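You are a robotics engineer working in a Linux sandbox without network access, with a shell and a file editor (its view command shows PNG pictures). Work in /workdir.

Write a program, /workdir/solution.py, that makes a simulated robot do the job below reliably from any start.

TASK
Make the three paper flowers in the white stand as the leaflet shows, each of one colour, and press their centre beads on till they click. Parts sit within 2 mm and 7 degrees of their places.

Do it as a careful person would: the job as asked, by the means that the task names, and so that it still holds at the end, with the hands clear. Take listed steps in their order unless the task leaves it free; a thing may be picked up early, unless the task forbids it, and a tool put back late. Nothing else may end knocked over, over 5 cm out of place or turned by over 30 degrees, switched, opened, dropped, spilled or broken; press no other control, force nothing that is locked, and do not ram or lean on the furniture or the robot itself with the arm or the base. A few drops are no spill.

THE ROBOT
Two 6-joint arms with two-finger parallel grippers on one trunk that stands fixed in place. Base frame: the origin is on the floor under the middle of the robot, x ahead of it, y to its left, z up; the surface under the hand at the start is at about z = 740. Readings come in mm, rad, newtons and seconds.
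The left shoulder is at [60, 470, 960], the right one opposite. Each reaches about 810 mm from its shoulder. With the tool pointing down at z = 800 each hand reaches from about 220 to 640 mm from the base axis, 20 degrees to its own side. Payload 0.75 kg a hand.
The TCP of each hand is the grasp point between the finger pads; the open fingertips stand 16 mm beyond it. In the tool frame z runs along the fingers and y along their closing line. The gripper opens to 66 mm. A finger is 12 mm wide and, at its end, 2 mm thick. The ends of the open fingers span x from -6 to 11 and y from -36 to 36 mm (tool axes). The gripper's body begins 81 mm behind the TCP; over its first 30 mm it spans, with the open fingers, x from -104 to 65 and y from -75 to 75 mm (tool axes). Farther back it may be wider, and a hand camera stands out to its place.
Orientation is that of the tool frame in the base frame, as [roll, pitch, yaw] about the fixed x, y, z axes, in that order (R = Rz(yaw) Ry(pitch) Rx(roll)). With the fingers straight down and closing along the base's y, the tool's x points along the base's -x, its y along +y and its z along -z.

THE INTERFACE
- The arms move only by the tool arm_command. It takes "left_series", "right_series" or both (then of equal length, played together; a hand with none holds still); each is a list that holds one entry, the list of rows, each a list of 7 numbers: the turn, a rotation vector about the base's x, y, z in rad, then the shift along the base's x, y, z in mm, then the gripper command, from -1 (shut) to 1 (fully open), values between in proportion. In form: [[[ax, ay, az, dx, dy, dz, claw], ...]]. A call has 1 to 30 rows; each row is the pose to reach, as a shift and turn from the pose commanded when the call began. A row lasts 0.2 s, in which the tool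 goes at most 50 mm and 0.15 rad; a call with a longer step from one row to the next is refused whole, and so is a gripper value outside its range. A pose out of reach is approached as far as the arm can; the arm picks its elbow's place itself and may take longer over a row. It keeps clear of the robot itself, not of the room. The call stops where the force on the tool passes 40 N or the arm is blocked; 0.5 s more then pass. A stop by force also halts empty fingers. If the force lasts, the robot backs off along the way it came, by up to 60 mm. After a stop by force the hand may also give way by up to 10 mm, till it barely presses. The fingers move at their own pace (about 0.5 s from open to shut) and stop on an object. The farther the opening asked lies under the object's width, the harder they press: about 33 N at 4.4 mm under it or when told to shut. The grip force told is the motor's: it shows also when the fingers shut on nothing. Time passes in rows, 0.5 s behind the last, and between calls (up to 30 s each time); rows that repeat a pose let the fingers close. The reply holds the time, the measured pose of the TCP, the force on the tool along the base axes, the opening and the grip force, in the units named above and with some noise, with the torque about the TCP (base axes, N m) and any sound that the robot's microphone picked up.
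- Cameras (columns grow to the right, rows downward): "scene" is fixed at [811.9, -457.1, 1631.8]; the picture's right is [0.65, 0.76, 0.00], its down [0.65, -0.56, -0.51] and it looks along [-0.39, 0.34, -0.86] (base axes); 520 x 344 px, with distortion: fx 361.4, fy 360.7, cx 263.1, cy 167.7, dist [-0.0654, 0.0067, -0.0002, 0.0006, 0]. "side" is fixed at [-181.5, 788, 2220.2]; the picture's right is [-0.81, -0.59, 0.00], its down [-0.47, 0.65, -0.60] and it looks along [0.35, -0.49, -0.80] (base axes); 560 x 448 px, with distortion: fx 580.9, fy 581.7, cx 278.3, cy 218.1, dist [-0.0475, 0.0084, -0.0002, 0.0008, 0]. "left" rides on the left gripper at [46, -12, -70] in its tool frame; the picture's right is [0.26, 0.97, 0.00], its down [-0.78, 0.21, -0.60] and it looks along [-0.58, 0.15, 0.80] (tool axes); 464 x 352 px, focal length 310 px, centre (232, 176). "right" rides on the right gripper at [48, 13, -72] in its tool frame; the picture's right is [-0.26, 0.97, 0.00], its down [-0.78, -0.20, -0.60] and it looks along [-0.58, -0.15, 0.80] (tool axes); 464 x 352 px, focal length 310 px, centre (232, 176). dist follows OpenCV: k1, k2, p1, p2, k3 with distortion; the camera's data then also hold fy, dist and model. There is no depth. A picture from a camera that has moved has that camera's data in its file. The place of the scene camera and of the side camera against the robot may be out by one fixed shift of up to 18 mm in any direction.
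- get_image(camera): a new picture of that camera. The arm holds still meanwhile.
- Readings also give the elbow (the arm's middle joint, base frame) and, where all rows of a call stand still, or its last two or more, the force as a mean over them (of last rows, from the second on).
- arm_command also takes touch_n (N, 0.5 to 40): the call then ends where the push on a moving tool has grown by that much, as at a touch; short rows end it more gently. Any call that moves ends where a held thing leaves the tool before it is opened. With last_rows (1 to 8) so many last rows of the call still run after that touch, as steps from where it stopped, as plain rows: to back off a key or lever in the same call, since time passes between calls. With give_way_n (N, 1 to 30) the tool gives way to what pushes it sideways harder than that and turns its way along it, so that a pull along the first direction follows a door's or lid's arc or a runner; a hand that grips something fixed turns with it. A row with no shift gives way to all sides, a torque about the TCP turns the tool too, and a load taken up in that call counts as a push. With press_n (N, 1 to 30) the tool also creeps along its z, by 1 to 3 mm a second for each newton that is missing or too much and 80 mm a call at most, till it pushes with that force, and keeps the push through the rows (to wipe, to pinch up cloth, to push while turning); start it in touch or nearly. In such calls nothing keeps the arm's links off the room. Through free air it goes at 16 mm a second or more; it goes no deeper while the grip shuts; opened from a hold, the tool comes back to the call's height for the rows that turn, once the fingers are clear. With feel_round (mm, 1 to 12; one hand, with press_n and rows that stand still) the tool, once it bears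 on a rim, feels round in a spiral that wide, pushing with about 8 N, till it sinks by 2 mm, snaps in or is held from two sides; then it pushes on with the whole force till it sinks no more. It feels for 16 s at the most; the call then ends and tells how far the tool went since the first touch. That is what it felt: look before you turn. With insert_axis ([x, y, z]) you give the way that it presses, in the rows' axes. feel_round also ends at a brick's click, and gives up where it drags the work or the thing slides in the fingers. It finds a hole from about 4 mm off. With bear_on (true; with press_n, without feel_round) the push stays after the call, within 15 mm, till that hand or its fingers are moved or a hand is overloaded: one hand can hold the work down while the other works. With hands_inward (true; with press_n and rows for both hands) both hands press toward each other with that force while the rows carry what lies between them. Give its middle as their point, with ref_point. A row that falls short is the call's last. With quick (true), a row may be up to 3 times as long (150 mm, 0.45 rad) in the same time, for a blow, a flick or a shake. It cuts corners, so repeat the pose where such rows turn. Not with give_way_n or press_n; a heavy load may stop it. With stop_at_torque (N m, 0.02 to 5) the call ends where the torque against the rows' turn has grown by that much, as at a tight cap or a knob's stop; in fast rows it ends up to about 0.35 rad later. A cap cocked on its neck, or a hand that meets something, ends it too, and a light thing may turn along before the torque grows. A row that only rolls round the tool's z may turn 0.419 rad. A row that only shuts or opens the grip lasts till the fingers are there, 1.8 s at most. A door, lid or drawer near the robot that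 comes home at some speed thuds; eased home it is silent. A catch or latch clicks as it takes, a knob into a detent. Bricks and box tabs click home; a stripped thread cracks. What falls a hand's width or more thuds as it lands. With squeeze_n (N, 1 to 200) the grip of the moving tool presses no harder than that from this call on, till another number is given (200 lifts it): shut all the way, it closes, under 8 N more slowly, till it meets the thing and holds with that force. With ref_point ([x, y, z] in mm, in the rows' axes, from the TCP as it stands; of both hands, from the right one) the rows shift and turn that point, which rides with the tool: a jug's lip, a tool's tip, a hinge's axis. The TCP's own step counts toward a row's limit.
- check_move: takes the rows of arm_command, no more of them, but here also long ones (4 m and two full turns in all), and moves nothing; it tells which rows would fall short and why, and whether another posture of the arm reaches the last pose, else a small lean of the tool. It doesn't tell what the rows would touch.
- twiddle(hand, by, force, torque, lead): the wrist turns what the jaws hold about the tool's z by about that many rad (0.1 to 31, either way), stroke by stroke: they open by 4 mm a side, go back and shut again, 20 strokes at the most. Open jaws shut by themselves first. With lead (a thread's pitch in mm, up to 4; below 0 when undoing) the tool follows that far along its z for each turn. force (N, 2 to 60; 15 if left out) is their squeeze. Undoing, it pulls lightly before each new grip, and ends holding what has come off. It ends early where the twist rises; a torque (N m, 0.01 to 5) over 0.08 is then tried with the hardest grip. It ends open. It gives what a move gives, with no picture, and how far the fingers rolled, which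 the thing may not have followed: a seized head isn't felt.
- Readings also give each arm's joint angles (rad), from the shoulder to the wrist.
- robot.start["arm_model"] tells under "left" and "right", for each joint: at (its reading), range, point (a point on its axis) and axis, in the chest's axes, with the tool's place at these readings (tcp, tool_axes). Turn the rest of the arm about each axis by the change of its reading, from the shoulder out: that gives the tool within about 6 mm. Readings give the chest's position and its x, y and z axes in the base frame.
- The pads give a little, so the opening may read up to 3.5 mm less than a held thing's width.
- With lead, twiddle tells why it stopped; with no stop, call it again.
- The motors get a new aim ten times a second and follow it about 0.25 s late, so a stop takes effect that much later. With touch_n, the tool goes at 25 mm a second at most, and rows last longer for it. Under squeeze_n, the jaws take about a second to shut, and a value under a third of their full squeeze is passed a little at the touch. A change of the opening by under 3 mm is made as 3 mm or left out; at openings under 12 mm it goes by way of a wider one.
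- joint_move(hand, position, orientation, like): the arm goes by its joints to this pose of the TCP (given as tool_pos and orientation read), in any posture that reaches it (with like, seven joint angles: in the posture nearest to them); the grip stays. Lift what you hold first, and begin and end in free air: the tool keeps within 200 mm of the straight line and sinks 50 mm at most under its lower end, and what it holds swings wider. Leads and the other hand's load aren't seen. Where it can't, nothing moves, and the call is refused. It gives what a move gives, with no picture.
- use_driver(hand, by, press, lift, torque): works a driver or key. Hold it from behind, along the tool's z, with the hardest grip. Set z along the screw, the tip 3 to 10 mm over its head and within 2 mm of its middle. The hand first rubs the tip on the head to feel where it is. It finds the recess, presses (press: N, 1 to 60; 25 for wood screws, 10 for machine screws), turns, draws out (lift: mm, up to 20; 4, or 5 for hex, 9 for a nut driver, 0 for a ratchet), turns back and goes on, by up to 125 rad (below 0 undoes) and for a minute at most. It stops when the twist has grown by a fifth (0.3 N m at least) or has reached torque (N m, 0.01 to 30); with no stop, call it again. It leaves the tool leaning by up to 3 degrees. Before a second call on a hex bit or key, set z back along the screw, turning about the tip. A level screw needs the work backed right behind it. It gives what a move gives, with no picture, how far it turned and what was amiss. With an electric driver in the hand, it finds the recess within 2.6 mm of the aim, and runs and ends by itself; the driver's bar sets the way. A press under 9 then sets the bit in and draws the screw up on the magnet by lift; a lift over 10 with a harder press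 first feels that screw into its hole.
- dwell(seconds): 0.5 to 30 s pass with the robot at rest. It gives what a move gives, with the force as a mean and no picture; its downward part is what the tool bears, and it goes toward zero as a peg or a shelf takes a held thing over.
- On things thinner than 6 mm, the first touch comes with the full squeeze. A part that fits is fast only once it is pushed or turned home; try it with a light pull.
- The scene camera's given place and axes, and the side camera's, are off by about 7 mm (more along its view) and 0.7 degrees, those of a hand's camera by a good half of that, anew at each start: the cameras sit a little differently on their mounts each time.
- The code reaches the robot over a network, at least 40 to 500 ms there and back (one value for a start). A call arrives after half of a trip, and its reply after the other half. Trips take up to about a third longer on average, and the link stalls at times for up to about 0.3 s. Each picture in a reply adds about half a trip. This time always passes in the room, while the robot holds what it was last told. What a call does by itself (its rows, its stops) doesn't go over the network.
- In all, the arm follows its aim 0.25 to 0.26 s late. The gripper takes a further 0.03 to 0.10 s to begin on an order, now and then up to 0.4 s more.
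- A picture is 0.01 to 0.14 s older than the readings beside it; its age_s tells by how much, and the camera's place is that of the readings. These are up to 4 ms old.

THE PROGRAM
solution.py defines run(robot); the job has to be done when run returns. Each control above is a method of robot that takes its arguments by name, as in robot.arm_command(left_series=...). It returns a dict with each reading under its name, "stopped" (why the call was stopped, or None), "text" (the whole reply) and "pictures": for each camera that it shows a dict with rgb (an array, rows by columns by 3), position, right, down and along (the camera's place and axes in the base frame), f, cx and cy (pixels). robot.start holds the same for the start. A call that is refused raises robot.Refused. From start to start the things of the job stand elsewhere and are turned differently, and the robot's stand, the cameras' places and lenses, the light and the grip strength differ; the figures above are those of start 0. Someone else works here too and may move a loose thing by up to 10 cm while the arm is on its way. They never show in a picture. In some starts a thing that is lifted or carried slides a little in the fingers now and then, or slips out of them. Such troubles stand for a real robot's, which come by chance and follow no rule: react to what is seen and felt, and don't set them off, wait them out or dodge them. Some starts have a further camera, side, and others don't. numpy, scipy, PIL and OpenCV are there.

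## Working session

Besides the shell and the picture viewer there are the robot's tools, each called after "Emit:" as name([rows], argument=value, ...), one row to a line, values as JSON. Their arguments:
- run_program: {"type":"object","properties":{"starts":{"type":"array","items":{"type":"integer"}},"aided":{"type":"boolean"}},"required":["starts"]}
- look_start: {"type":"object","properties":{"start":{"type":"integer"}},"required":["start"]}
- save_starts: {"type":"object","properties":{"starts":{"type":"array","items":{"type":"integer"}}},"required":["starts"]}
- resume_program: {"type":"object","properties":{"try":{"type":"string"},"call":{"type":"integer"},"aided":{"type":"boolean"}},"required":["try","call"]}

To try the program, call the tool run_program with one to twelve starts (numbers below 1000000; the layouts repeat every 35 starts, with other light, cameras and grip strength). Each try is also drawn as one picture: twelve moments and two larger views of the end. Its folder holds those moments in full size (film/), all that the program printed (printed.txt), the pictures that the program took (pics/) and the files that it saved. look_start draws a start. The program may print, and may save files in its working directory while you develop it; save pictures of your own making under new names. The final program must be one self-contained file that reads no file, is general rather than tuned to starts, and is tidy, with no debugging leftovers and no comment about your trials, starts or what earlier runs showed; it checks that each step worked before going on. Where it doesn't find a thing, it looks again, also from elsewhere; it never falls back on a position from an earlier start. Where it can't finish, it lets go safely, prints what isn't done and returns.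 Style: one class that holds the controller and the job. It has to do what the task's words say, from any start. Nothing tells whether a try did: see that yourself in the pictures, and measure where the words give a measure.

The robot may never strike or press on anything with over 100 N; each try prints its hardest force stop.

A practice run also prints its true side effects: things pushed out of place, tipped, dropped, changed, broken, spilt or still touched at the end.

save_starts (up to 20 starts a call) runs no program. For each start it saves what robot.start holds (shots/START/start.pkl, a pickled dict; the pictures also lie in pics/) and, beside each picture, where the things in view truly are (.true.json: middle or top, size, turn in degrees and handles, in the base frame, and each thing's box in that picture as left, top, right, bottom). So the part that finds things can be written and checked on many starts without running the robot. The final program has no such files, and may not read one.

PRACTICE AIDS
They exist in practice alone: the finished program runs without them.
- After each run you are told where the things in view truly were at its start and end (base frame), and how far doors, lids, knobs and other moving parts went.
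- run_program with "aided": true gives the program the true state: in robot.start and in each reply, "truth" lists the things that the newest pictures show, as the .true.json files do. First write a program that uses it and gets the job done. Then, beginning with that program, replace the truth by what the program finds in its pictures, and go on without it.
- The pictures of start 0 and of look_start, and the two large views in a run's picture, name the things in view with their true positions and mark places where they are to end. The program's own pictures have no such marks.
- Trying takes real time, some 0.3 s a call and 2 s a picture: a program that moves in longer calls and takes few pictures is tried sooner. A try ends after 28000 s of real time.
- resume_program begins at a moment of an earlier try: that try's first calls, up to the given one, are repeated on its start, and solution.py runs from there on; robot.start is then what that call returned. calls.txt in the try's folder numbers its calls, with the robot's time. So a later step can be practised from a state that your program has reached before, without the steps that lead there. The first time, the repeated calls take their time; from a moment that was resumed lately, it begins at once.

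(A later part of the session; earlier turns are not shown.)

```bash
cd /workdir; cat src/i_skills.py; cat dev/fake.py
```

```text
    # ------------------------------------------------------------ handling

    def shut(self, side, squeeze):
        self.set_opening(side, 0)
        self.send(side, [self.arms[side].aim] * 2, squeeze_n=squeeze)

    def grips(self, side):
        """Whether the shut fingers stand as far apart as their part is wide."""
        arm = self.arms[side]
        width = GRASPS[arm.held.part.kind].width
        return max(0.8 * width - 4, 2) < arm.opening < width + 3

    def let_go(self, side, pose):
        """Opens the fingers a little and notes the pose that the part should drop into."""
        arm = self.arms[side]
        part, arm.held = arm.held.part, None
        part.pose = pose
        self.set_opening(side, min(GRASPS[part.kind].width + (6 if part.kind in ("bead", "card") else 12), OPEN))
        self.send(side, [arm.aim] * 3)

    def free_view(self, side, opening):
        """The pixels of a hand's picture that the fingers leave free at an opening."""
        return self.past_fingers(Record(**{**vars(self.arms[side].shot), "opening": opening}))

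    def seen_from(self, side, poses, points):
        """Where points would lie in the hand's picture at other poses of the tool."""
        shot = self.arms[side].shot
        return project(shot, apply(shot.tool @ invert(poses), points))

    def check_place(self, part, shot):
        """Corrects a loose part's pose from a close picture, and makes sure that it lies about as expected."""
        shape, before = SHAPES[part.kind], part.pose
        top = find_pin(shot, apply(before, STEM * UP), 6) if part.kind == "stem" and before[2, 2] > 0.5 else None
        if top is not None:
            part.sure, pose = True, frame(top - STEM * UP)
        else:
            view = self.alone(stalk_view(shot, before) if part.kind == "stem" else shot, part)
            pose, miss = refit(part.kind, part.colour, before, [view], 4)
            part.sure, pose = miss < FAIR_MISS[part.kind], self.settled(part.kind, pose)
            print('check', part.kind, _p(before), '->', _p(pose), round(float(miss), 3))  # DEBUG
        if part.sure:
            part.pose = pose
        if not part.sure or length(apply(pose, shape.hull) - apply(before, shape.hull)).max() > 9:
            raise RuntimeError(f"the {NAMES[part.kind]} isn't where it was")

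    def pick(self, part, plan):
        """Takes a part up, with a last look at it from just above."""
        side, table = plan.side, GRASPS[part.kind]
        arm, tool = self.arms[side], part.pose @ plan.grasp
        body = apply(part.pose, SHAPES[part.kind].hull)
        above = shifted(tool, max(45, body[:, 2].max() + 18 - apply(tool, FINGERTIPS)[2]) * UP)
        opening = OPEN if self.room(side, above[None], OPEN, self.obstacles())[0] > 12 else table.gape
        in_view = (part.kind in ("card", "stem")
                   or sample(self.free_view(side, opening), self.seen_from(side, above, body)).mean() > 0.6)
        if not in_view:
            self.check_place(part, next(self.views_of(body, 140, 1), arm.shot))
        self.set_opening(side, opening)
        self.travel(side, above)
        if in_view:
            self.check_place(part, self.look(side))
        tool = part.pose @ plan.grasp
        self.set_opening(side, table.gape)
        self.steer(side, shifted(tool, 14 * UP), within=(1.5, 2.0), tries=2, pace=12.0)
        miss = self.steer(side, tool, tries=3, pace=6.0)
        part.sure = False
        if length(miss) > 3:
            raise RuntimeError(f"the fingers don't get round the {NAMES[part.kind]}")
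        self.shut(side, table.squeeze)
        off = invert(self.tool_pose(side)) @ tool
        centred = frame(apply(off, FINGERTIPS) * [1, 0, 1], turn(turn_between(frame(), off) * [0, 1, 0])) @ frame(-FINGERTIPS)
        arm.held = Record(part=part, pose=centred @ invert(plan.grasp), detours=plan.detours, tries=0, clicked=False)
        print('shut', part.kind, side, arm.opening, 'miss', miss.round(1), _p(tool))  # DEBUG
        if not self.grips(side):
            self.let_go(side, part.pose)
            raise RuntimeError(f"the fingers missed the {NAMES[part.kind]}")
        self.rise(side, 45 if part.kind == "stem" else 35, pace=6.0)
        self.fit_load(self.look(side))

    def past_load(self, shot):
        """The picture without what the hand holds."""
        held = self.arms[shot.side].held
        if not held:
            return shot
        shape = SHAPES[held.part.kind]
        return without(shot, apply(shot.tool @ held.pose, shape.hull + 1.5 * np.sign(shape.hull - shape.centre)))

    def fit_load(self, shot):
        """Finds how the part lies in the hand; returns whether the picture showed that well."""
        held = self.arms[shot.side].held
        part, pose = held.part, shot.tool @ held.pose
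        if not self.grips(shot.side):
            raise RuntimeError(f"the {NAMES[part.kind]} has slipped from the fingers")
        if part.kind == "stem":
            seen = find_held_stem(shot, pose) if held.pose[0, 2] > 0.3 else None
            print('load stem', None if seen is None else ((seen - pose)[:3, 3].round(1), np.degrees(turn_between(pose, seen)).round(1)), shot.opening)  # DEBUG
            held.pose = held.pose if seen is None else invert(shot.tool) @ seen
            return seen is not None
        view = self.alone(shot, part)
        if shown(view, SHAPES[part.kind], pose) < 0.15:
            print('load hidden')  # DEBUG
            return False
        pose, miss = refit(part.kind, part.colour, pose, [view])
        print('load', part.kind, 'moved', (pose - shot.tool @ held.pose)[:3, 3].round(1), 'turn', np.degrees(turn_between(shot.tool @ held.pose, pose)).round(1), 'miss %.3f shown %.2f' % (miss, shown(view, SHAPES[part.kind], pose)), shot.opening)  # DEBUG
        if miss < FAIR_MISS[part.kind] + 0.1:
            held.pose = invert(shot.tool) @ pose
        return miss < FAIR_MISS[part.kind]

    def peek(self, side, pose, points, other=None):
        """A picture of some points past the hand's load, from near a pose, with little behind the load that looks like it.

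        Given another picture, it is taken from a different direction than that one.
        """
        arm = self.arms[side]
        beside = self.past_load(arm.shot).clear
        shifts = np.concatenate([ring(radius, lift, count=16) for radius in range(0, 121, 8) for lift in (0, 15, 35)])
        free = grow(np.pad(beside, 1), -9)[1:-1, 1:-1]
        shifts = shifts[sample(free, self.seen_from(side, shifted(pose, shifts), points)).all(-1)]
        poses, eye = shifted(pose, shifts), arm.model.mount[:3, 3]
        ways = unit(points.mean(0) - apply(poses, eye))
        costs = length(shifts) / 50 + 3 * length(ways[:, :2]) + 0.3 * strain(self.joints_for(side, poses), 0.1)
        for part in self.lookalikes(arm.held.part):
            pixels = self.seen_from(side, poses, as_balls(part.kind, part.pose)[:, :3])
            costs += np.minimum(0.15 * sample(grow(arm.shot.clear & ~beside, 6), pixels).sum(-1), 1.5)
        if other:
            costs -= 9 * np.minimum(length(ways - unit(points.mean(0) - other.pose[:3, 3])), 0.45)
        obstacles = self.obstacles()
        for k in np.argsort(costs)[:np.isfinite(costs).sum()]:
            if self.room(side, poses[k:k + 1], arm.opening, obstacles)[0] > 6:
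                self.travel(side, poses[k])
                return self.look(side)
        return None

    def sight(self, side, pose, finder, guess, reach):
        """Finds a hole or a pin past the hand's load, and checks the load too; None if there is no view of it."""
        shot = None
        for _ in range(3):
            shot = self.peek(side, pose, guess + ring(reach, 0), shot)
            if shot is None:
                return None
            self.fit_load(shot)
            spot = finder(self.past_load(shot), guess, reach)
            if spot is not None:
                print('sight', (spot - guess).round(1))  # DEBUG
                return spot
        self.stand.sure = False
        raise RuntimeError("the stand isn't where it was")

    def tool_for(self, side, kind, flower):
        """The tool's pose in the frame of the held part's place, chosen anew if the part has turned in the fingers."""
        held = self.arms[side].held
        goal = self.release_pose(kind, flower)
        tools, costs = self.give_costs(side, held.part, goal, invert(held.pose)[None], slack=0.06)
        costs = costs[0] + 0.1 * length(self.joints_for(side, tools[0]) - self.arms[side].joints)
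        if costs.min() == np.inf:
            held.tries = TRIES_PER_GRASP
            raise RuntimeError(f"the {NAMES[kind]} sits badly in the fingers")
        return shifted(tools[0, np.argmin(costs)], -goal[:3, 3])

    def line_up(self, side, flower, finder, guess, reach, height):
        """Finds a hole or pin from a height over it; returns it and the tool's pose with the held part's foot there."""
        kind = self.arms[side].held.part.kind
        for _ in range(2):
            planned = self.tool_for(side, kind, flower)
            guess = self.sight(side, shifted(planned, guess + height * UP), finder, guess, reach)
            if guess is None:
                raise RuntimeError(f"there is no view past the {NAMES[kind]}")
            tool = self.tool_for(side, kind, flower)
            if length(turn_between(planned, tool)) < 0.12:
                break
        return guess, shifted(tool, guess)

    def upright_at(self, side, spot):
        """The tool's pose, turned as little as can be, with the held part upright and its foot at a spot."""
        grasp = self.arms[side].held.pose
        axes = (self.tool_pose(side) @ grasp)[:3, :3]
        return frame(spot, turn(np.cross(axes[:, 2], UP)) @ axes) @ invert(grasp)

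    def post_watcher(self, side, hole, tried):
        """Brings the other hand to where it sees the held stem over a hole from the side, by none of the ways tried."""
        watcher, arm, tool = OTHER[side], self.arms[side], self.tool_pose(side)
        busy = arm_balls(side, arm.joints)
        obstacles = np.r_[self.obstacles(), busy, busy + [0, 0, 60, 0]]
        poses, costs = map(np.concatenate, zip(*(
            self.viewpoints(watcher, hole + np.outer([0, 25, 50], UP), distance, SIDEWAYS, obstacles) for distance in (200, 260))))
        ways = (hole - apply(poses, self.arms[watcher].model.mount[:3, 3])) * [1, 1, 0]
        costs += length(ways) / 100 + 8 * (unit(ways) @ unit(np.cross(tool[:3, 1], UP))) ** 2
        for part in self.lookalikes(arm.held.part):
            if part.kind == "stem" and length((part.pose[:3, 3] - hole)[:2]) < 2.5 * PITCH:
                costs += 2 * (np.abs(np.cross(unit(ways), part.pose[:3, 3] - hole)[:, 2]) < 20)
        for way in tried:
            costs += 4 * (unit(ways) @ way > 0.97)
        if not len(costs):
            raise RuntimeError("the other hand has no view of the hole")
        tried.append(unit(ways)[np.argmin(costs)])
        print('watcher', _p(poses[np.argmin(costs)]), costs.min().round(1), ways[np.argmin(costs)].round())  # DEBUG
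        self.set_opening(watcher, OPEN)
        self.travel(watcher, poses[np.argmin(costs)], alone=False)

    def watch_stem(self, side, hole):
        """Corrects the held stem's swing, which its own hand can't see; returns whether the other hand's picture showed it."""
        held, tool, shot = self.arms[side].held, self.tool_pose(side), self.look(OTHER[side])
        pose = tool @ held.pose
        seen = find_card_hole(without(shot, apply(pose, rings((4.5, 0), (4.5, 60)))), hole, 7)
        if seen is None:
            return False
        shot.pose = shifted(shot.pose, hole - seen)
        way = unit((apply(pose, SHOULDER_Z * UP) - apply(tool, self.arms[side].model.mount[:3, 3])) * [1, 1, 0])
        swing = find_swing(shot, pose, way)
        print('watch', (seen - hole).round(1), way.round(2), (pose[:3, 3] - hole).round(1))  # DEBUG
        if swing is not None:
            held.pose = invert(tool) @ frame(pose[:3, 3] + swing * way, turn(np.cross(way, UP) * swing / SHOULDER_Z) @ pose[:3, :3])
        return swing is not None

    def lower(self, side, tool, heights, contact):
        """Brings the held part down in exact steps toward a pose of the tool; under a height it may be touching.

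        It gives up where the part is held up. Returns by how much the tool is still too high.
        """
        foot = self.arms[side].held.pose[:3, 3]
        for height in heights:
            if height > contact:
                self.steer(side, shifted(tool, height * UP), foot, (0.55, 1.3))
            else:
                self.glide(side, shifted(tool, height * UP), foot, force=np.zeros(3))
            place = apply(self.tool_pose(side), foot) - apply(tool, foot)
            print('  lowered', round(height, 1), (place - height * UP).round(1))  # DEBUG
            if height <= contact and place[2] > height + 3.5:
                break
        return place[2] - heights[-1]

    def went_in(self, side, left):
        """Whether the held part came down freely, without being pushed up or over in the fingers; and the picture."""
        held, shot = self.arms[side].held, self.look(side)
        before = held.pose
        if not self.fit_load(shot):
            held.pose = before
        change = shot.tool @ held.pose @ invert(before) @ invert(shot.tool)
        middle = apply(shot.tool @ before, SHAPES[held.part.kind].centre)
        return left + (apply(change, middle) - middle)[2] < 3 and change[2, 2] > 0.985, shot

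    def nudge(self, spot, shift):
        """Bears lightly on a spot of a flat thing with shut fingertips, and draws it along by a small shift."""
        corner, obstacles = np.array([-1.4, 0, 16]), self.obstacles()
        tilts = np.radians(np.repeat([20, 30, 40, 50], 24))
        poses = frame(spot, leaning(np.tile(np.arange(24) * np.pi / 12, 4), tilts)) @ frame(-corner)
        costs = np.array([self.pose_costs(side, shifted(poses, 6 * UP), 0, obstacles, 20) + tilts + 1.5 * arm.parked
                          + 0.1 * length(self.joints_for(side, poses) - arm.joints) for side, arm in self.arms.items()])
        if costs.min() == np.inf:
            raise RuntimeError("the fingertips don't reach the spot")
        hand, best = np.unravel_index(np.argmin(costs), costs.shape)
        side, pose = SIDES[hand], poses[best]
        self.set_opening(side, 0)
        self.travel(side, shifted(pose, 14 * UP))
        self.steer(side, shifted(pose, 4 * UP), corner, (2.0, 1.5), 2)
        self.glide(side, pose, corner, 3.0, force=-NUDGE * UP)
        start = self.tool_pose(side)
        for drag in (0.4, 0.7, 1.0):
            self.glide(side, shifted(start, shift), corner, 1.5, force=NUDGE * (drag * unit(shift) - UP))
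            gone = apply(self.tool_pose(side), corner) - apply(start, corner)
            print('nudge', side, shift.round(1), drag, gone.round(1), (apply(start, corner) - spot).round(1))  # DEBUG
            if gone @ unit(shift) > length(shift) - 0.7:
                break
        self.glide(side, self.tool_pose(side), corner, force=-0.5 * NUDGE * UP)
        self.glide(side, shifted(self.tool_pose(side), 10 * UP), corner, 4.0, force=np.zeros(3))

    def put_down(self, side, flower):
        """Sets the held part down on the bare table, at the rest from which it gets on best."""
        held = self.arms[side].held
        part, best = held.part, Record(cost=np.inf)
        for detours in ([held.detours] if held.detours else []) + [None]:
            detours = detours or self.detours(part, flower, part.kind in ROUND)
            for rest, onward in zip(detours.rests, np.minimum(detours.onward, 50)):
                tools, costs = self.give_costs(side, part, shifted(rest, DROP * UP), invert(held.pose)[None],
                                               leans_at(part.kind, rest), 0.02, 8)
                if costs.min() + onward < best.cost:
                    best = Record(cost=costs.min() + onward, rest=rest, tool=tools[0, np.argmin(costs)])
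            if best.cost < np.inf:
                break
        else:
            raise RuntimeError(f"there is no room to put the {NAMES[part.kind]} down")
        print('put down', _p(best.rest), _p(best.tool), round(best.cost, 1))  # DEBUG
        for each in self.flowers:
            if np.allclose(best.rest, self.seat("stem", each)):
                self.plant(side, each)
                part.sure = True
                return
        self.travel(side, shifted(best.tool, 16 * UP))
        self.steer(side, shifted(best.tool, 5 * UP), within=(3.0, 1.5), tries=2)
        self.steer(side, best.tool, within=(3.0, 1.0), tries=2, pace=3.0)
        self.let_go(side, best.rest)
        part.sure = part.kind not in ROUND
        self.rise(side, 35)

    def back_off(self):
        """After a mishap: lifts the working hand clear, and finds out whether it still holds its part."""
        for side, arm in self.arms.items():
            if arm.parked or not self.overview:
                continue
            if self.tool_pose(side)[2, 3] < 940:
                self.rise(side, 35)
            if arm.held:
                self.shut(side, GRASPS[arm.held.part.kind].squeeze)
            if arm.held and not self.grips(side):
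                part, place = arm.held.part, apply(self.tool_pose(side) @ arm.held.pose, SHAPES[arm.held.part.kind].centre)
                print(f"A {NAMES[part.kind]} has left the hand.")
                self.let_go(side, None)
                part.sure, part.last = False, np.r_[place[:2], self.floor_under(place) + 8]
"""A kinematic stand-in for the robot with drawn pictures, to catch bugs in the flow. usage: fake.py start seed mishap_rate"""
exec(open('/workdir/dev/off.py').read())
import copy
RGB={'purple':(.55,.42,.78),'pink':(.95,.55,.7),'yellow':(.95,.82,.3),'green':(.3,.45,.25),'brown':(.36,.24,.17)}
PIN=make_shape([rings((2.5,100),(2.5,125.3),(1.8,126))]); HOLE=make_shape([ring(4.1,-1),ring(4.1,-1.1)][:1]+[rings((4.1,-1),(4.1,-1.1))]); SINK=make_shape([rings((4.9,0),(4.9,-.1))])
class Fake:
    class Refused(Exception): pass
    def __init__(s,F,seed,rate):
        s.F=F; s.rng=np.random.default_rng(seed); s.rate=rate; s.aim={h:a.aim for h,a in F.arms.items()}; s.q={h:a.joints for h,a in F.arms.items()}; s.w={h:66. for h in SIDES}; s.t=0
        s.parts=[Record(kind=p.kind,colour=p.colour,pose=shifted(p.pose,s.rng.normal(size=3)*[.7,.7,0]),placed=False) for p in F.parts]; s.stand=shifted(F.stand.pose,[1.5,-1,0]); s.held={h:None for h in SIDES}; s.start=s.rep(); s.worst=[]
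    def tool(s,h): return s.F.tool_pose(h,s.q[h])
    def rep(s,stopped=None,text=''):
        r={'stopped':stopped,'text':text+(stopped or ''),'clock':s.t}
        for h in SIDES:
            T=forward(h,s.q[h]); r[h+'_tool_pos']=list(T[:3,3]); r[h+'_joint angles']=joint_readings(h,s.q[h]); r[h+'_grip_width']=s.w[h]; r[h+'_ft_force']=[0,0,0]
        return r
    def near_axis(s,p):
        for c,x,d in FLOWERS:
            foot=s.stand@frame([x,0,-d])
            if length((p.pose-foot)[:2,3])<3 and p.pose[2,2]>.95: return foot
    def drop(s,h,slip=False):
        p=s.held[h][0]; s.held[h]=None; foot=s.near_axis(p); sh=SHAPES[p.kind]
        if not slip and p.kind=='card' and length((p.pose-s.stand)[:3,3])<9: print('   FAKE card',_p(invert(s.stand)@p.pose)); p.pose=s.stand@frame([0,float(os.environ.get('CARD',0)),-3]); p.placed=True
        elif not slip and foot is not None and p.pose[2,3]<foot[2,3]+(126 if p.kind!='stem' else 35):
            print('   FAKE on',p.kind,_p(invert(foot)@p.pose)); p.pose=frame(apply(foot,STACK[p.kind][0]*UP),rotation(2,heading(p.pose[:,0]))); p.placed=p.kind!='stem'
        else:
            c=apply(p.pose,sh.centre)+(s.rng.normal(size=3)*25 if slip else 0)
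            while slip and (s.F.floor_under(c,sh.size/2)==STAND_Z or on_grid(s.F.plain,c[None])[0]<sh.radius): c=c+s.rng.normal(size=3)*15*[1,1,0]; c[:2]=np.clip(c[:2],[300,-400],[650,400])
            side=p.kind=='stem' or p.kind=='bead' and (p.pose[2,2]<.8 or slip)
            p.pose=resting(sh,c,side_axes(p.kind,s.rng.uniform(0,6.3) if slip else heading(p.pose[:,2])) if side else rotation(2,heading(p.pose[:,0])),s.F.floor_under(c)); print('   FAKE fell',p.kind,_p(p.pose),'side' if side else '')
    def step(s,h,T,jm=False):
        c=inverse(h,T)
        if not(c[2]>0.1 and abs(c[5])<3.1 and c[1]<-.12 and c[4]<2.199): print('   FAKE limit',h,c)
        assert np.abs(c-inverse(h,s.aim[h])).max()<.8 or jm,(c,s.q[h])
        sag,fr=joint_loads(h,s.q[h]); q=after_friction(s.q[h],c,sag+np.outer([-1,1],fr),.2)[0]+s.rng.normal(size=6)*2e-4; s.aim[h]=T; text=''
        if s.held[h]:
            p,g=s.held[h]; pose=s.F.tool_pose(h,q)@g; foot=s.near_axis(p)
            if p.kind=='bead' and foot is not None and pose[2,3]<foot[2,3]+116.8 and p.pose[2,3]>foot[2,3]+110: return 'a click' if pose[2,3]<foot[2,3]+100 else ''
            p.pose=pose
        s.q[h]=q; return text
    def joint_move(s,hand,position,orientation,like): s.step(hand,frame(position,Rotation.from_euler('xyz',orientation).as_matrix()),True); s.t+=2; return s.rep()
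    def arm_command(s,**k):
        text=''
        for h in SIDES:
            if h+'_series' not in k: continue
            a=s.aim[h]; rows=k[h+'_series'][0]; assert 1<=len(rows)<=30
            for r in rows:
                T=frame(a[:3,3]+r[3:6],turn(r[:3])@a[:3,:3]); assert length((T-s.aim[h])[:3,3])<50 and length(turn_between(T,s.aim[h]))<.15,(length((T-s.aim[h])[:3,3]),length(turn_between(T,s.aim[h])))
                far=length((T-s.aim[h])[:3,3])>30; text+=s.step(h,T); w=(r[6]+1)*33; s.t+=.2; tool=s.tool(h)
                if s.held[h] and w>0: s.drop(h)
                if w==0 and not s.held[h] and s.w[h]>0:
                    for p in s.parts:
                        if not p.placed and length(as_balls(p.kind,p.pose)[:,:3]-apply(tool,[3.6,0,11])).min()<(12 if p.kind in ROUND else 14): s.held[h]=(p,invert(tool)@p.pose)
                s.w[h]=GRASPS[s.held[h][0].kind].width-1 if s.held[h] else w
                B=np.concatenate([as_balls(p.kind,p.pose) for p in s.parts if not(s.held[h] and s.held[h][0] is p)]+[s.F.fixtures,as_balls('stand',s.stand)]); B=B[length(B[:,:3]-tool[:3,3])<250]
                if len(B):
                    gap=(hand_gap(apply(invert(tool),B[:,:3]),max(s.w[h],w))-B[:,3]); 
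                    if gap.min()<-2.5: print('   FAKE touch %.1f at'%gap.min(),B[np.argmin(gap)],_p(tool))
                if far and s.rng.random()<s.rate:
                    if s.held[h]: s.drop(h,True); s.w[h]=0; s.aim[h]=forward(h,s.q[h]); return s.rep('the held thing left the tool')
                    p=s.parts[s.rng.integers(19)]; d=s.rng.normal(size=3)*45*[1,1,0]
                    if not p.placed and p.kind not in('card','stem') and on_grid(s.F.plain,(p.pose[:3,3]+d)[None])[0]>SHAPES[p.kind].radius and s.F.floor_under(p.pose[:3,3]+d)==s.F.floor_under(p.pose[:3,3]): p.pose=shifted(p.pose,d); print('   FAKE moved',p.kind,p.colour,d)
        s.t+=.8; return s.rep(None,text)
    def get_image(s,camera):
        h=camera; tool=s.tool(h); shot=Record(pose=tool@s.F.arms[h].model.mount,focal=310.,centre=np.array([231.5,175.5]),image=np.zeros((352,464,3))); im=np.full((352,464,3),.62,np.float32)
        def draw(shape,pose,rgb):
            if apply(invert(shot.pose),apply(pose,shape.hull if hasattr(shape,'hull') else shape.points))[:,2].max()<20: return
            box=window(shot,apply(pose,shape.points),3)
            if min(box[2]-box[0],box[3]-box[1])<3: return
            a=render(shot,shape,pose,box,.6)[...,None]; c=crop(im,box); c[:]=c*(1-a)+a*rgb
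        draw(SHAPES['stand'],s.stand,(.95,.95,.95))
        for x in (-70,0,70): draw(SINK,s.stand@frame([x,0,-3]),(.8,.8,.8)); draw(HOLE,s.stand@frame([x,0,-3]),(.15,.15,.15))
        for b in s.F.blocks: draw(make_shape([b]),frame(),(.8,.63,.45))
        L=[(apply(p.pose,SHAPES[p.kind].centre)[2],SHAPES[p.kind],p.pose,RGB[p.colour]) for p in s.parts]+[(apply(p.pose,[0,0,122])[2],PIN,p.pose,(.9,.78,.58)) for p in s.parts if p.kind=='stem']
        for _,sh,pose,c in sorted(L,key=lambda l:l[0]): draw(sh,pose,c)
        draw(finger_shape(s.w[h]),tool,(.1,.1,.1)); s.t+=.3
        if s.held[h] and s.held[h][0].kind=='stem': draw(make_shape([rings((6,98),(7,100))]),s.held[h][0].pose,RGB['green']); draw(PIN,s.held[h][0].pose,(.9,.78,.58))
        return {'pictures':{h:dict(rgb=np.clip(im*s.F.arms[h].white+s.rng.normal(size=im.shape)*1.5,0,255).astype(np.uint8),f=310.,cx=232,cy=176)},'text':''}
st=int(sys.argv[1]); F=loadF(st,f'/workdir/states/H{st}.pkl'); F.laid=None; K=Fake(F,int(sys.argv[2]),float(sys.argv[3])); F.robot=_Rec(K); F.take_readings(K.start)
d=f'/workdir/runs/fake{st}'; os.makedirs(d,exist_ok=True); os.chdir(d); _work(F); print('placed',sum(p.placed for p in K.parts))
```

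```bash
cd /workdir; cat src/c1_vision.py
```

```text
# ---------------------------------------------------------------- seeing

def blur(image, sigma):
    return cv2.GaussianBlur(np.asarray(image, np.float32), (0, 0), sigma)


def grow(mask, pixels):
    """Widens a mask by so many pixels, or narrows it if that is below zero."""
    disc = cv2.getStructuringElement(cv2.MORPH_ELLIPSE, (2 * abs(pixels) + 1,) * 2)
    return (cv2.dilate if pixels > 0 else cv2.erode)(mask.astype(np.uint8), disc) > 0


def white_of(pictures):
    """The colour of the brightest neutral things in some pictures, where they aren't overexposed."""
    pixels = np.concatenate([cv2.blur(rgb.astype(np.float32), (5, 5))[~grow(rgb.max(2) > 250, 3)] for rgb in pictures])
    floor = pixels.min(1)
    return np.median(pixels[floor >= np.percentile(floor, 95)], 0)


def colour_mask(shot, colour):
    """Pixels of one hue, whatever their brightness."""
    if colour not in shot.masks:
        smooth = blur(shot.image, 0.8) + 0.015
        red, blue = np.log(smooth[..., 0] / smooth[..., 1]), np.log(smooth[..., 2] / smooth[..., 1])
        hue, least = np.radians(TINTS[colour][0]), TINTS[colour][1]
        strength = red * np.cos(hue) + blue * np.sin(hue)
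        stray = np.abs(blue * np.cos(hue) - red * np.sin(hue))
        shot.masks[colour] = ((strength > least) & (stray < 0.04 + 0.24 * strength)
                              & (smooth.max(2) > 0.08) & shot.clear)
    return shot.masks[colour]


def blobs(mask, least):
    """The mask's connected patches, each as an array of (column, row)."""
    count, labels = cv2.connectedComponents(grow(grow(mask, 1), -1).astype(np.uint8))
    sizes = np.bincount(labels.ravel(), minlength=count)
    return [np.argwhere(labels == k)[:, ::-1].astype(float) for k in range(1, count) if sizes[k] >= least]


def project(shot, points):
    local = apply(invert(shot.pose), points)
    return local[..., :2] / np.maximum(local[..., 2:], 5.0) * shot.focal + shot.centre


def rays(shot, pixels):
    flat = (np.asarray(pixels, float) - shot.centre) / shot.focal
    return np.concatenate([flat, np.ones_like(flat[..., :1])], -1) @ shot.pose[:3, :3].T


def on_level(shot, pixels, height):
    """Where the pixels' rays meet a level plane."""
    eye, ways = shot.pose[:3, 3], rays(shot, pixels)
    return eye + ways * ((height - eye[2]) / np.minimum(ways[..., 2], -0.05))[..., None]


def scale_at(shot, point):
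    """Pixels a millimetre at a point."""
    return shot.focal / max(apply(invert(shot.pose), point)[2], 5.0)


def window(shot, points, margin):
    """The part of the picture round some points, as left, top, right, bottom."""
    pixels, size = project(shot, points), shot.image.shape[1::-1]
    low = np.clip(pixels.min(0) - margin, 0, size).astype(int)
    return (*low, *np.clip(pixels.max(0) + margin + 1, 0, size).astype(int))


def crop(image, box):
    return image[box[1]:box[3], box[0]:box[2]]


def render(shot, shape, pose, box, sigma=1.0):
    """How much of each pixel in the box the shape covers."""
    size, fine = (box[2] - box[0], box[3] - box[1]), 3
    pixels = ((project(shot, apply(pose, shape.points)) - box[:2] + 0.5) * fine - 0.5) * 16
    pieces = np.split(np.round(pixels).astype(np.int32), shape.cuts)
    canvas = np.zeros((size[1] * fine, size[0] * fine), np.uint8)
    for piece in pieces[:shape.solids]:
        cv2.fillConvexPoly(canvas, cv2.convexHull(piece), 255, 8, 4)
    for piece in pieces[shape.solids:shape.solids + shape.sheets]:
        cv2.fillPoly(canvas, [piece], 255, 8, 4)
    rims = pieces[shape.solids + shape.sheets:]
    for pair in zip(rims[::2], rims[1::2]):
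        area, common = cv2.intersectConvexConvex(*(cv2.convexHull(rim.astype(np.float32)) for rim in pair))
        if area > 0:
            cv2.fillConvexPoly(canvas, np.round(common).astype(np.int32), 0, 8, 4)
    return blur(cv2.resize(canvas, size, interpolation=cv2.INTER_AREA), sigma) / 255


def unmix(image, model, clear):
    """Each pixel's share of the thing's colour against the colour beside it, and how sure that is."""
    def local_colour(where):
        weight = (where & clear).astype(np.float32)
        return blur(image * weight[..., None], 2.5) / (blur(weight, 2.5)[..., None] + 1e-6), blur(weight, 2.5) > 0.01

    (inner, has_inner), (outer, has_outer) = local_colour(model > 0.88), local_colour(model < 0.06)
    ii, io, oo = (inner * inner).sum(2), (inner * outer).sum(2), (outer * outer).sum(2)
    pi, po = (image * inner).sum(2), (image * outer).sum(2)
    slack = 2e-3 * ii * oo / (ii + oo + 1e-6) + 1e-5
    ii, io, oo, pi, po = ii + slack, io + slack, oo + slack, pi + slack, po + slack
    own, other = np.maximum(pi * oo - po * io, 0), np.maximum(po * ii - pi * io, 0)
    contrast = (ii * oo - io * io) / np.maximum(ii, oo)
    return own / (own + other + 1e-12), contrast / (contrast + 0.03 ** 2) * (has_inner & has_outer & clear)


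def fit(shape, colours, pose, shots, trust=(30.0, 30.0, 0.6, 1.0), stages=(3.0, 1.5, 0, 0)):
    """Moves a shape till its outline matches the pictures.

    A stage above zero matches the colour masks blurred by so many pixels, a zero the fine edges.
    Trust is the expected error of the given pose: place and height (mm), tilt and spin (rad).
    Returns the pose and the share of the outline's area that still disagrees.
    """
    first, miss = pose, 9.0
    stiffness = np.diag(1 / np.repeat(trust, (2, 1, 2, 1)) ** 2)

    def moved(start, step):
        axes = start[:3, :3] @ turn(step[3:])
        return frame(apply(start, shape.centre) + step[:3] - axes @ shape.centre, axes)

    for stage in stages:
        sigma, views = max(stage, 1.0), []
        for shot in shots:
            box = window(shot, apply(pose, shape.points), 6 + 3 * stage)
            if min(box[2] - box[0], box[3] - box[1]) < 10:
                continue
            clear = crop(shot.clear, box)
            mask = crop(np.any([colour_mask(shot, colour) for colour in colours], 0), box)
            if stage:
                seen, weight = blur(mask, sigma) / (blur(clear, sigma) + 1e-6), clear.astype(np.float32)
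            else:
                seen, weight = unmix(crop(shot.image, box), render(shot, shape, pose, box), clear)
            views.append((shot, box, seen, weight, mask))
        if not views:
            return pose, 9.0
        pixel = sigma / scale_at(views[0][0], apply(pose, shape.centre))
        probes = np.diag([0.6 * pixel] * 3 + [2.5 * pixel / shape.size] * 3)
        for _ in range(4 if stage else 2):
            gone = np.r_[apply(pose, shape.centre) - apply(first, shape.centre),
                         first[:3, :3].T @ turn_between(first, pose)]
            normal, pull = stiffness.copy(), -stiffness @ gone
            for shot, box, seen, weight, _ in views:
                error = seen - render(shot, shape, pose, box, sigma)
                slopes = np.array([(render(shot, shape, moved(pose, probe), box, sigma)
                                    - render(shot, shape, moved(pose, -probe), box, sigma)).ravel() / (2 * probe.sum())
                                   for probe in probes])
                weighted = slopes * (4 * sigma * weight / (1 + (error / 0.4) ** 2)).ravel()
                normal += weighted @ slopes.T
                pull += weighted @ error.ravel()
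            step = np.linalg.solve(normal, pull)
            step /= max(1.0, length(step[3:]) / 0.3)
            pose = moved(pose, step)
            if (np.abs(step) < 0.3 * probes.diagonal()).all():
                break
    wrong = total = 0.0
    for shot, box, _, _, mask in views:
        model, clear = render(shot, shape, pose, box), crop(shot.clear, box)
        near = grow(model > 0.5, 4) & clear
        wrong += np.clip(np.abs(blur(mask, 1.0) - model) * 2 - 0.5, 0, 1)[near].sum()
        total += model[clear].sum()
    return pose, wrong / total if total > 20 else 9.0


def refit(kind, colour, pose, shots, reach=3.0):
    """Fits a part near its known pose; it keeps its height and tilt unless the pictures clearly tell otherwise."""
    shape, spin = SHAPES[kind], 1e-4 if kind in ROUND else 0.2
    free, free_miss = fit(shape, [colour], pose, shots, (reach, 3, 0.15, spin), (reach + 1, 2, 0, 0))
    start = frame([*apply(free, shape.centre)[:2], apply(pose, shape.centre)[2]], pose[:3, :3]) @ frame(-shape.centre)
    start = start @ frame(axes=rotation(2, (pose[:3, :3].T @ turn_between(pose, free))[2]))
    kept, kept_miss = fit(shape, [colour], start, shots, (2, 1e-3, 1e-4, spin), (1.5, 0, 0))
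    changed = abs((apply(free, shape.centre) - apply(kept, shape.centre))[2]) > 2.5 or free[:3, 2] @ pose[:3, 2] < 0.996
    return (free, free_miss) if changed and free_miss < kept_miss - 0.01 else (kept, kept_miss)


def petal_guesses(shot, colour):
    """Flat-lying cups or collars that could explain the patches of one colour."""
    guesses = []
    for pixels in blobs(colour_mask(shot, colour), 60):
        spots = on_level(shot, pixels, BOARD_Z + 6)
        middle = spots.mean(0)
        offsets = (spots - middle)[:, :2]
        radii = length(offsets)
        reach = np.percentile(radii, 97) * 1.03
        if not 10 < reach < 38:
            continue
        outer = radii > 0.75 * reach
        spin = np.angle((radii[outer] ** 4 * np.exp(6j * heading(offsets[outer]))).sum()) / 6
        kinds = ["collar"] if colour == "green" else sorted(CUPS, key=lambda k: abs(np.log(SHAPES[k].radius / reach)))
        guesses.append((kinds[0], frame(middle - 6 * UP, rotation(2, spin))))
    return guesses


def sample(image, pixels, outside=0):
    """The image's values at the pixels."""
    columns, rows = np.moveaxis(np.round(np.clip(pixels, -9, 9999)).astype(int), -1, 0)
    inside = (columns >= 0) & (columns < image.shape[1]) & (rows >= 0) & (rows < image.shape[0])
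    values = image[np.where(inside, rows, 0), np.where(inside, columns, 0)]
    values[~inside] = outside
    return values


def shown(shot, shape, pose):
    """The share of a shape that is in the picture and not behind a finger."""
    return sample(shot.clear, project(shot, apply(pose, shape.points))).mean()


def without(shot, *bodies):
    """The same picture with the convex hulls of some sets of points left out."""
    hidden = np.zeros(shot.clear.shape, np.uint8)
    for points in bodies:
        if apply(invert(shot.pose), points)[:, 2].max() > 5:
            cv2.fillConvexPoly(hidden, cv2.convexHull(np.round(project(shot, points)).astype(np.int32)), 1)
    clear = shot.clear & (hidden == 0)
    return Record(**{**vars(shot), "clear": clear, "masks": {name: mask & clear for name, mask in shot.masks.items()}})
```

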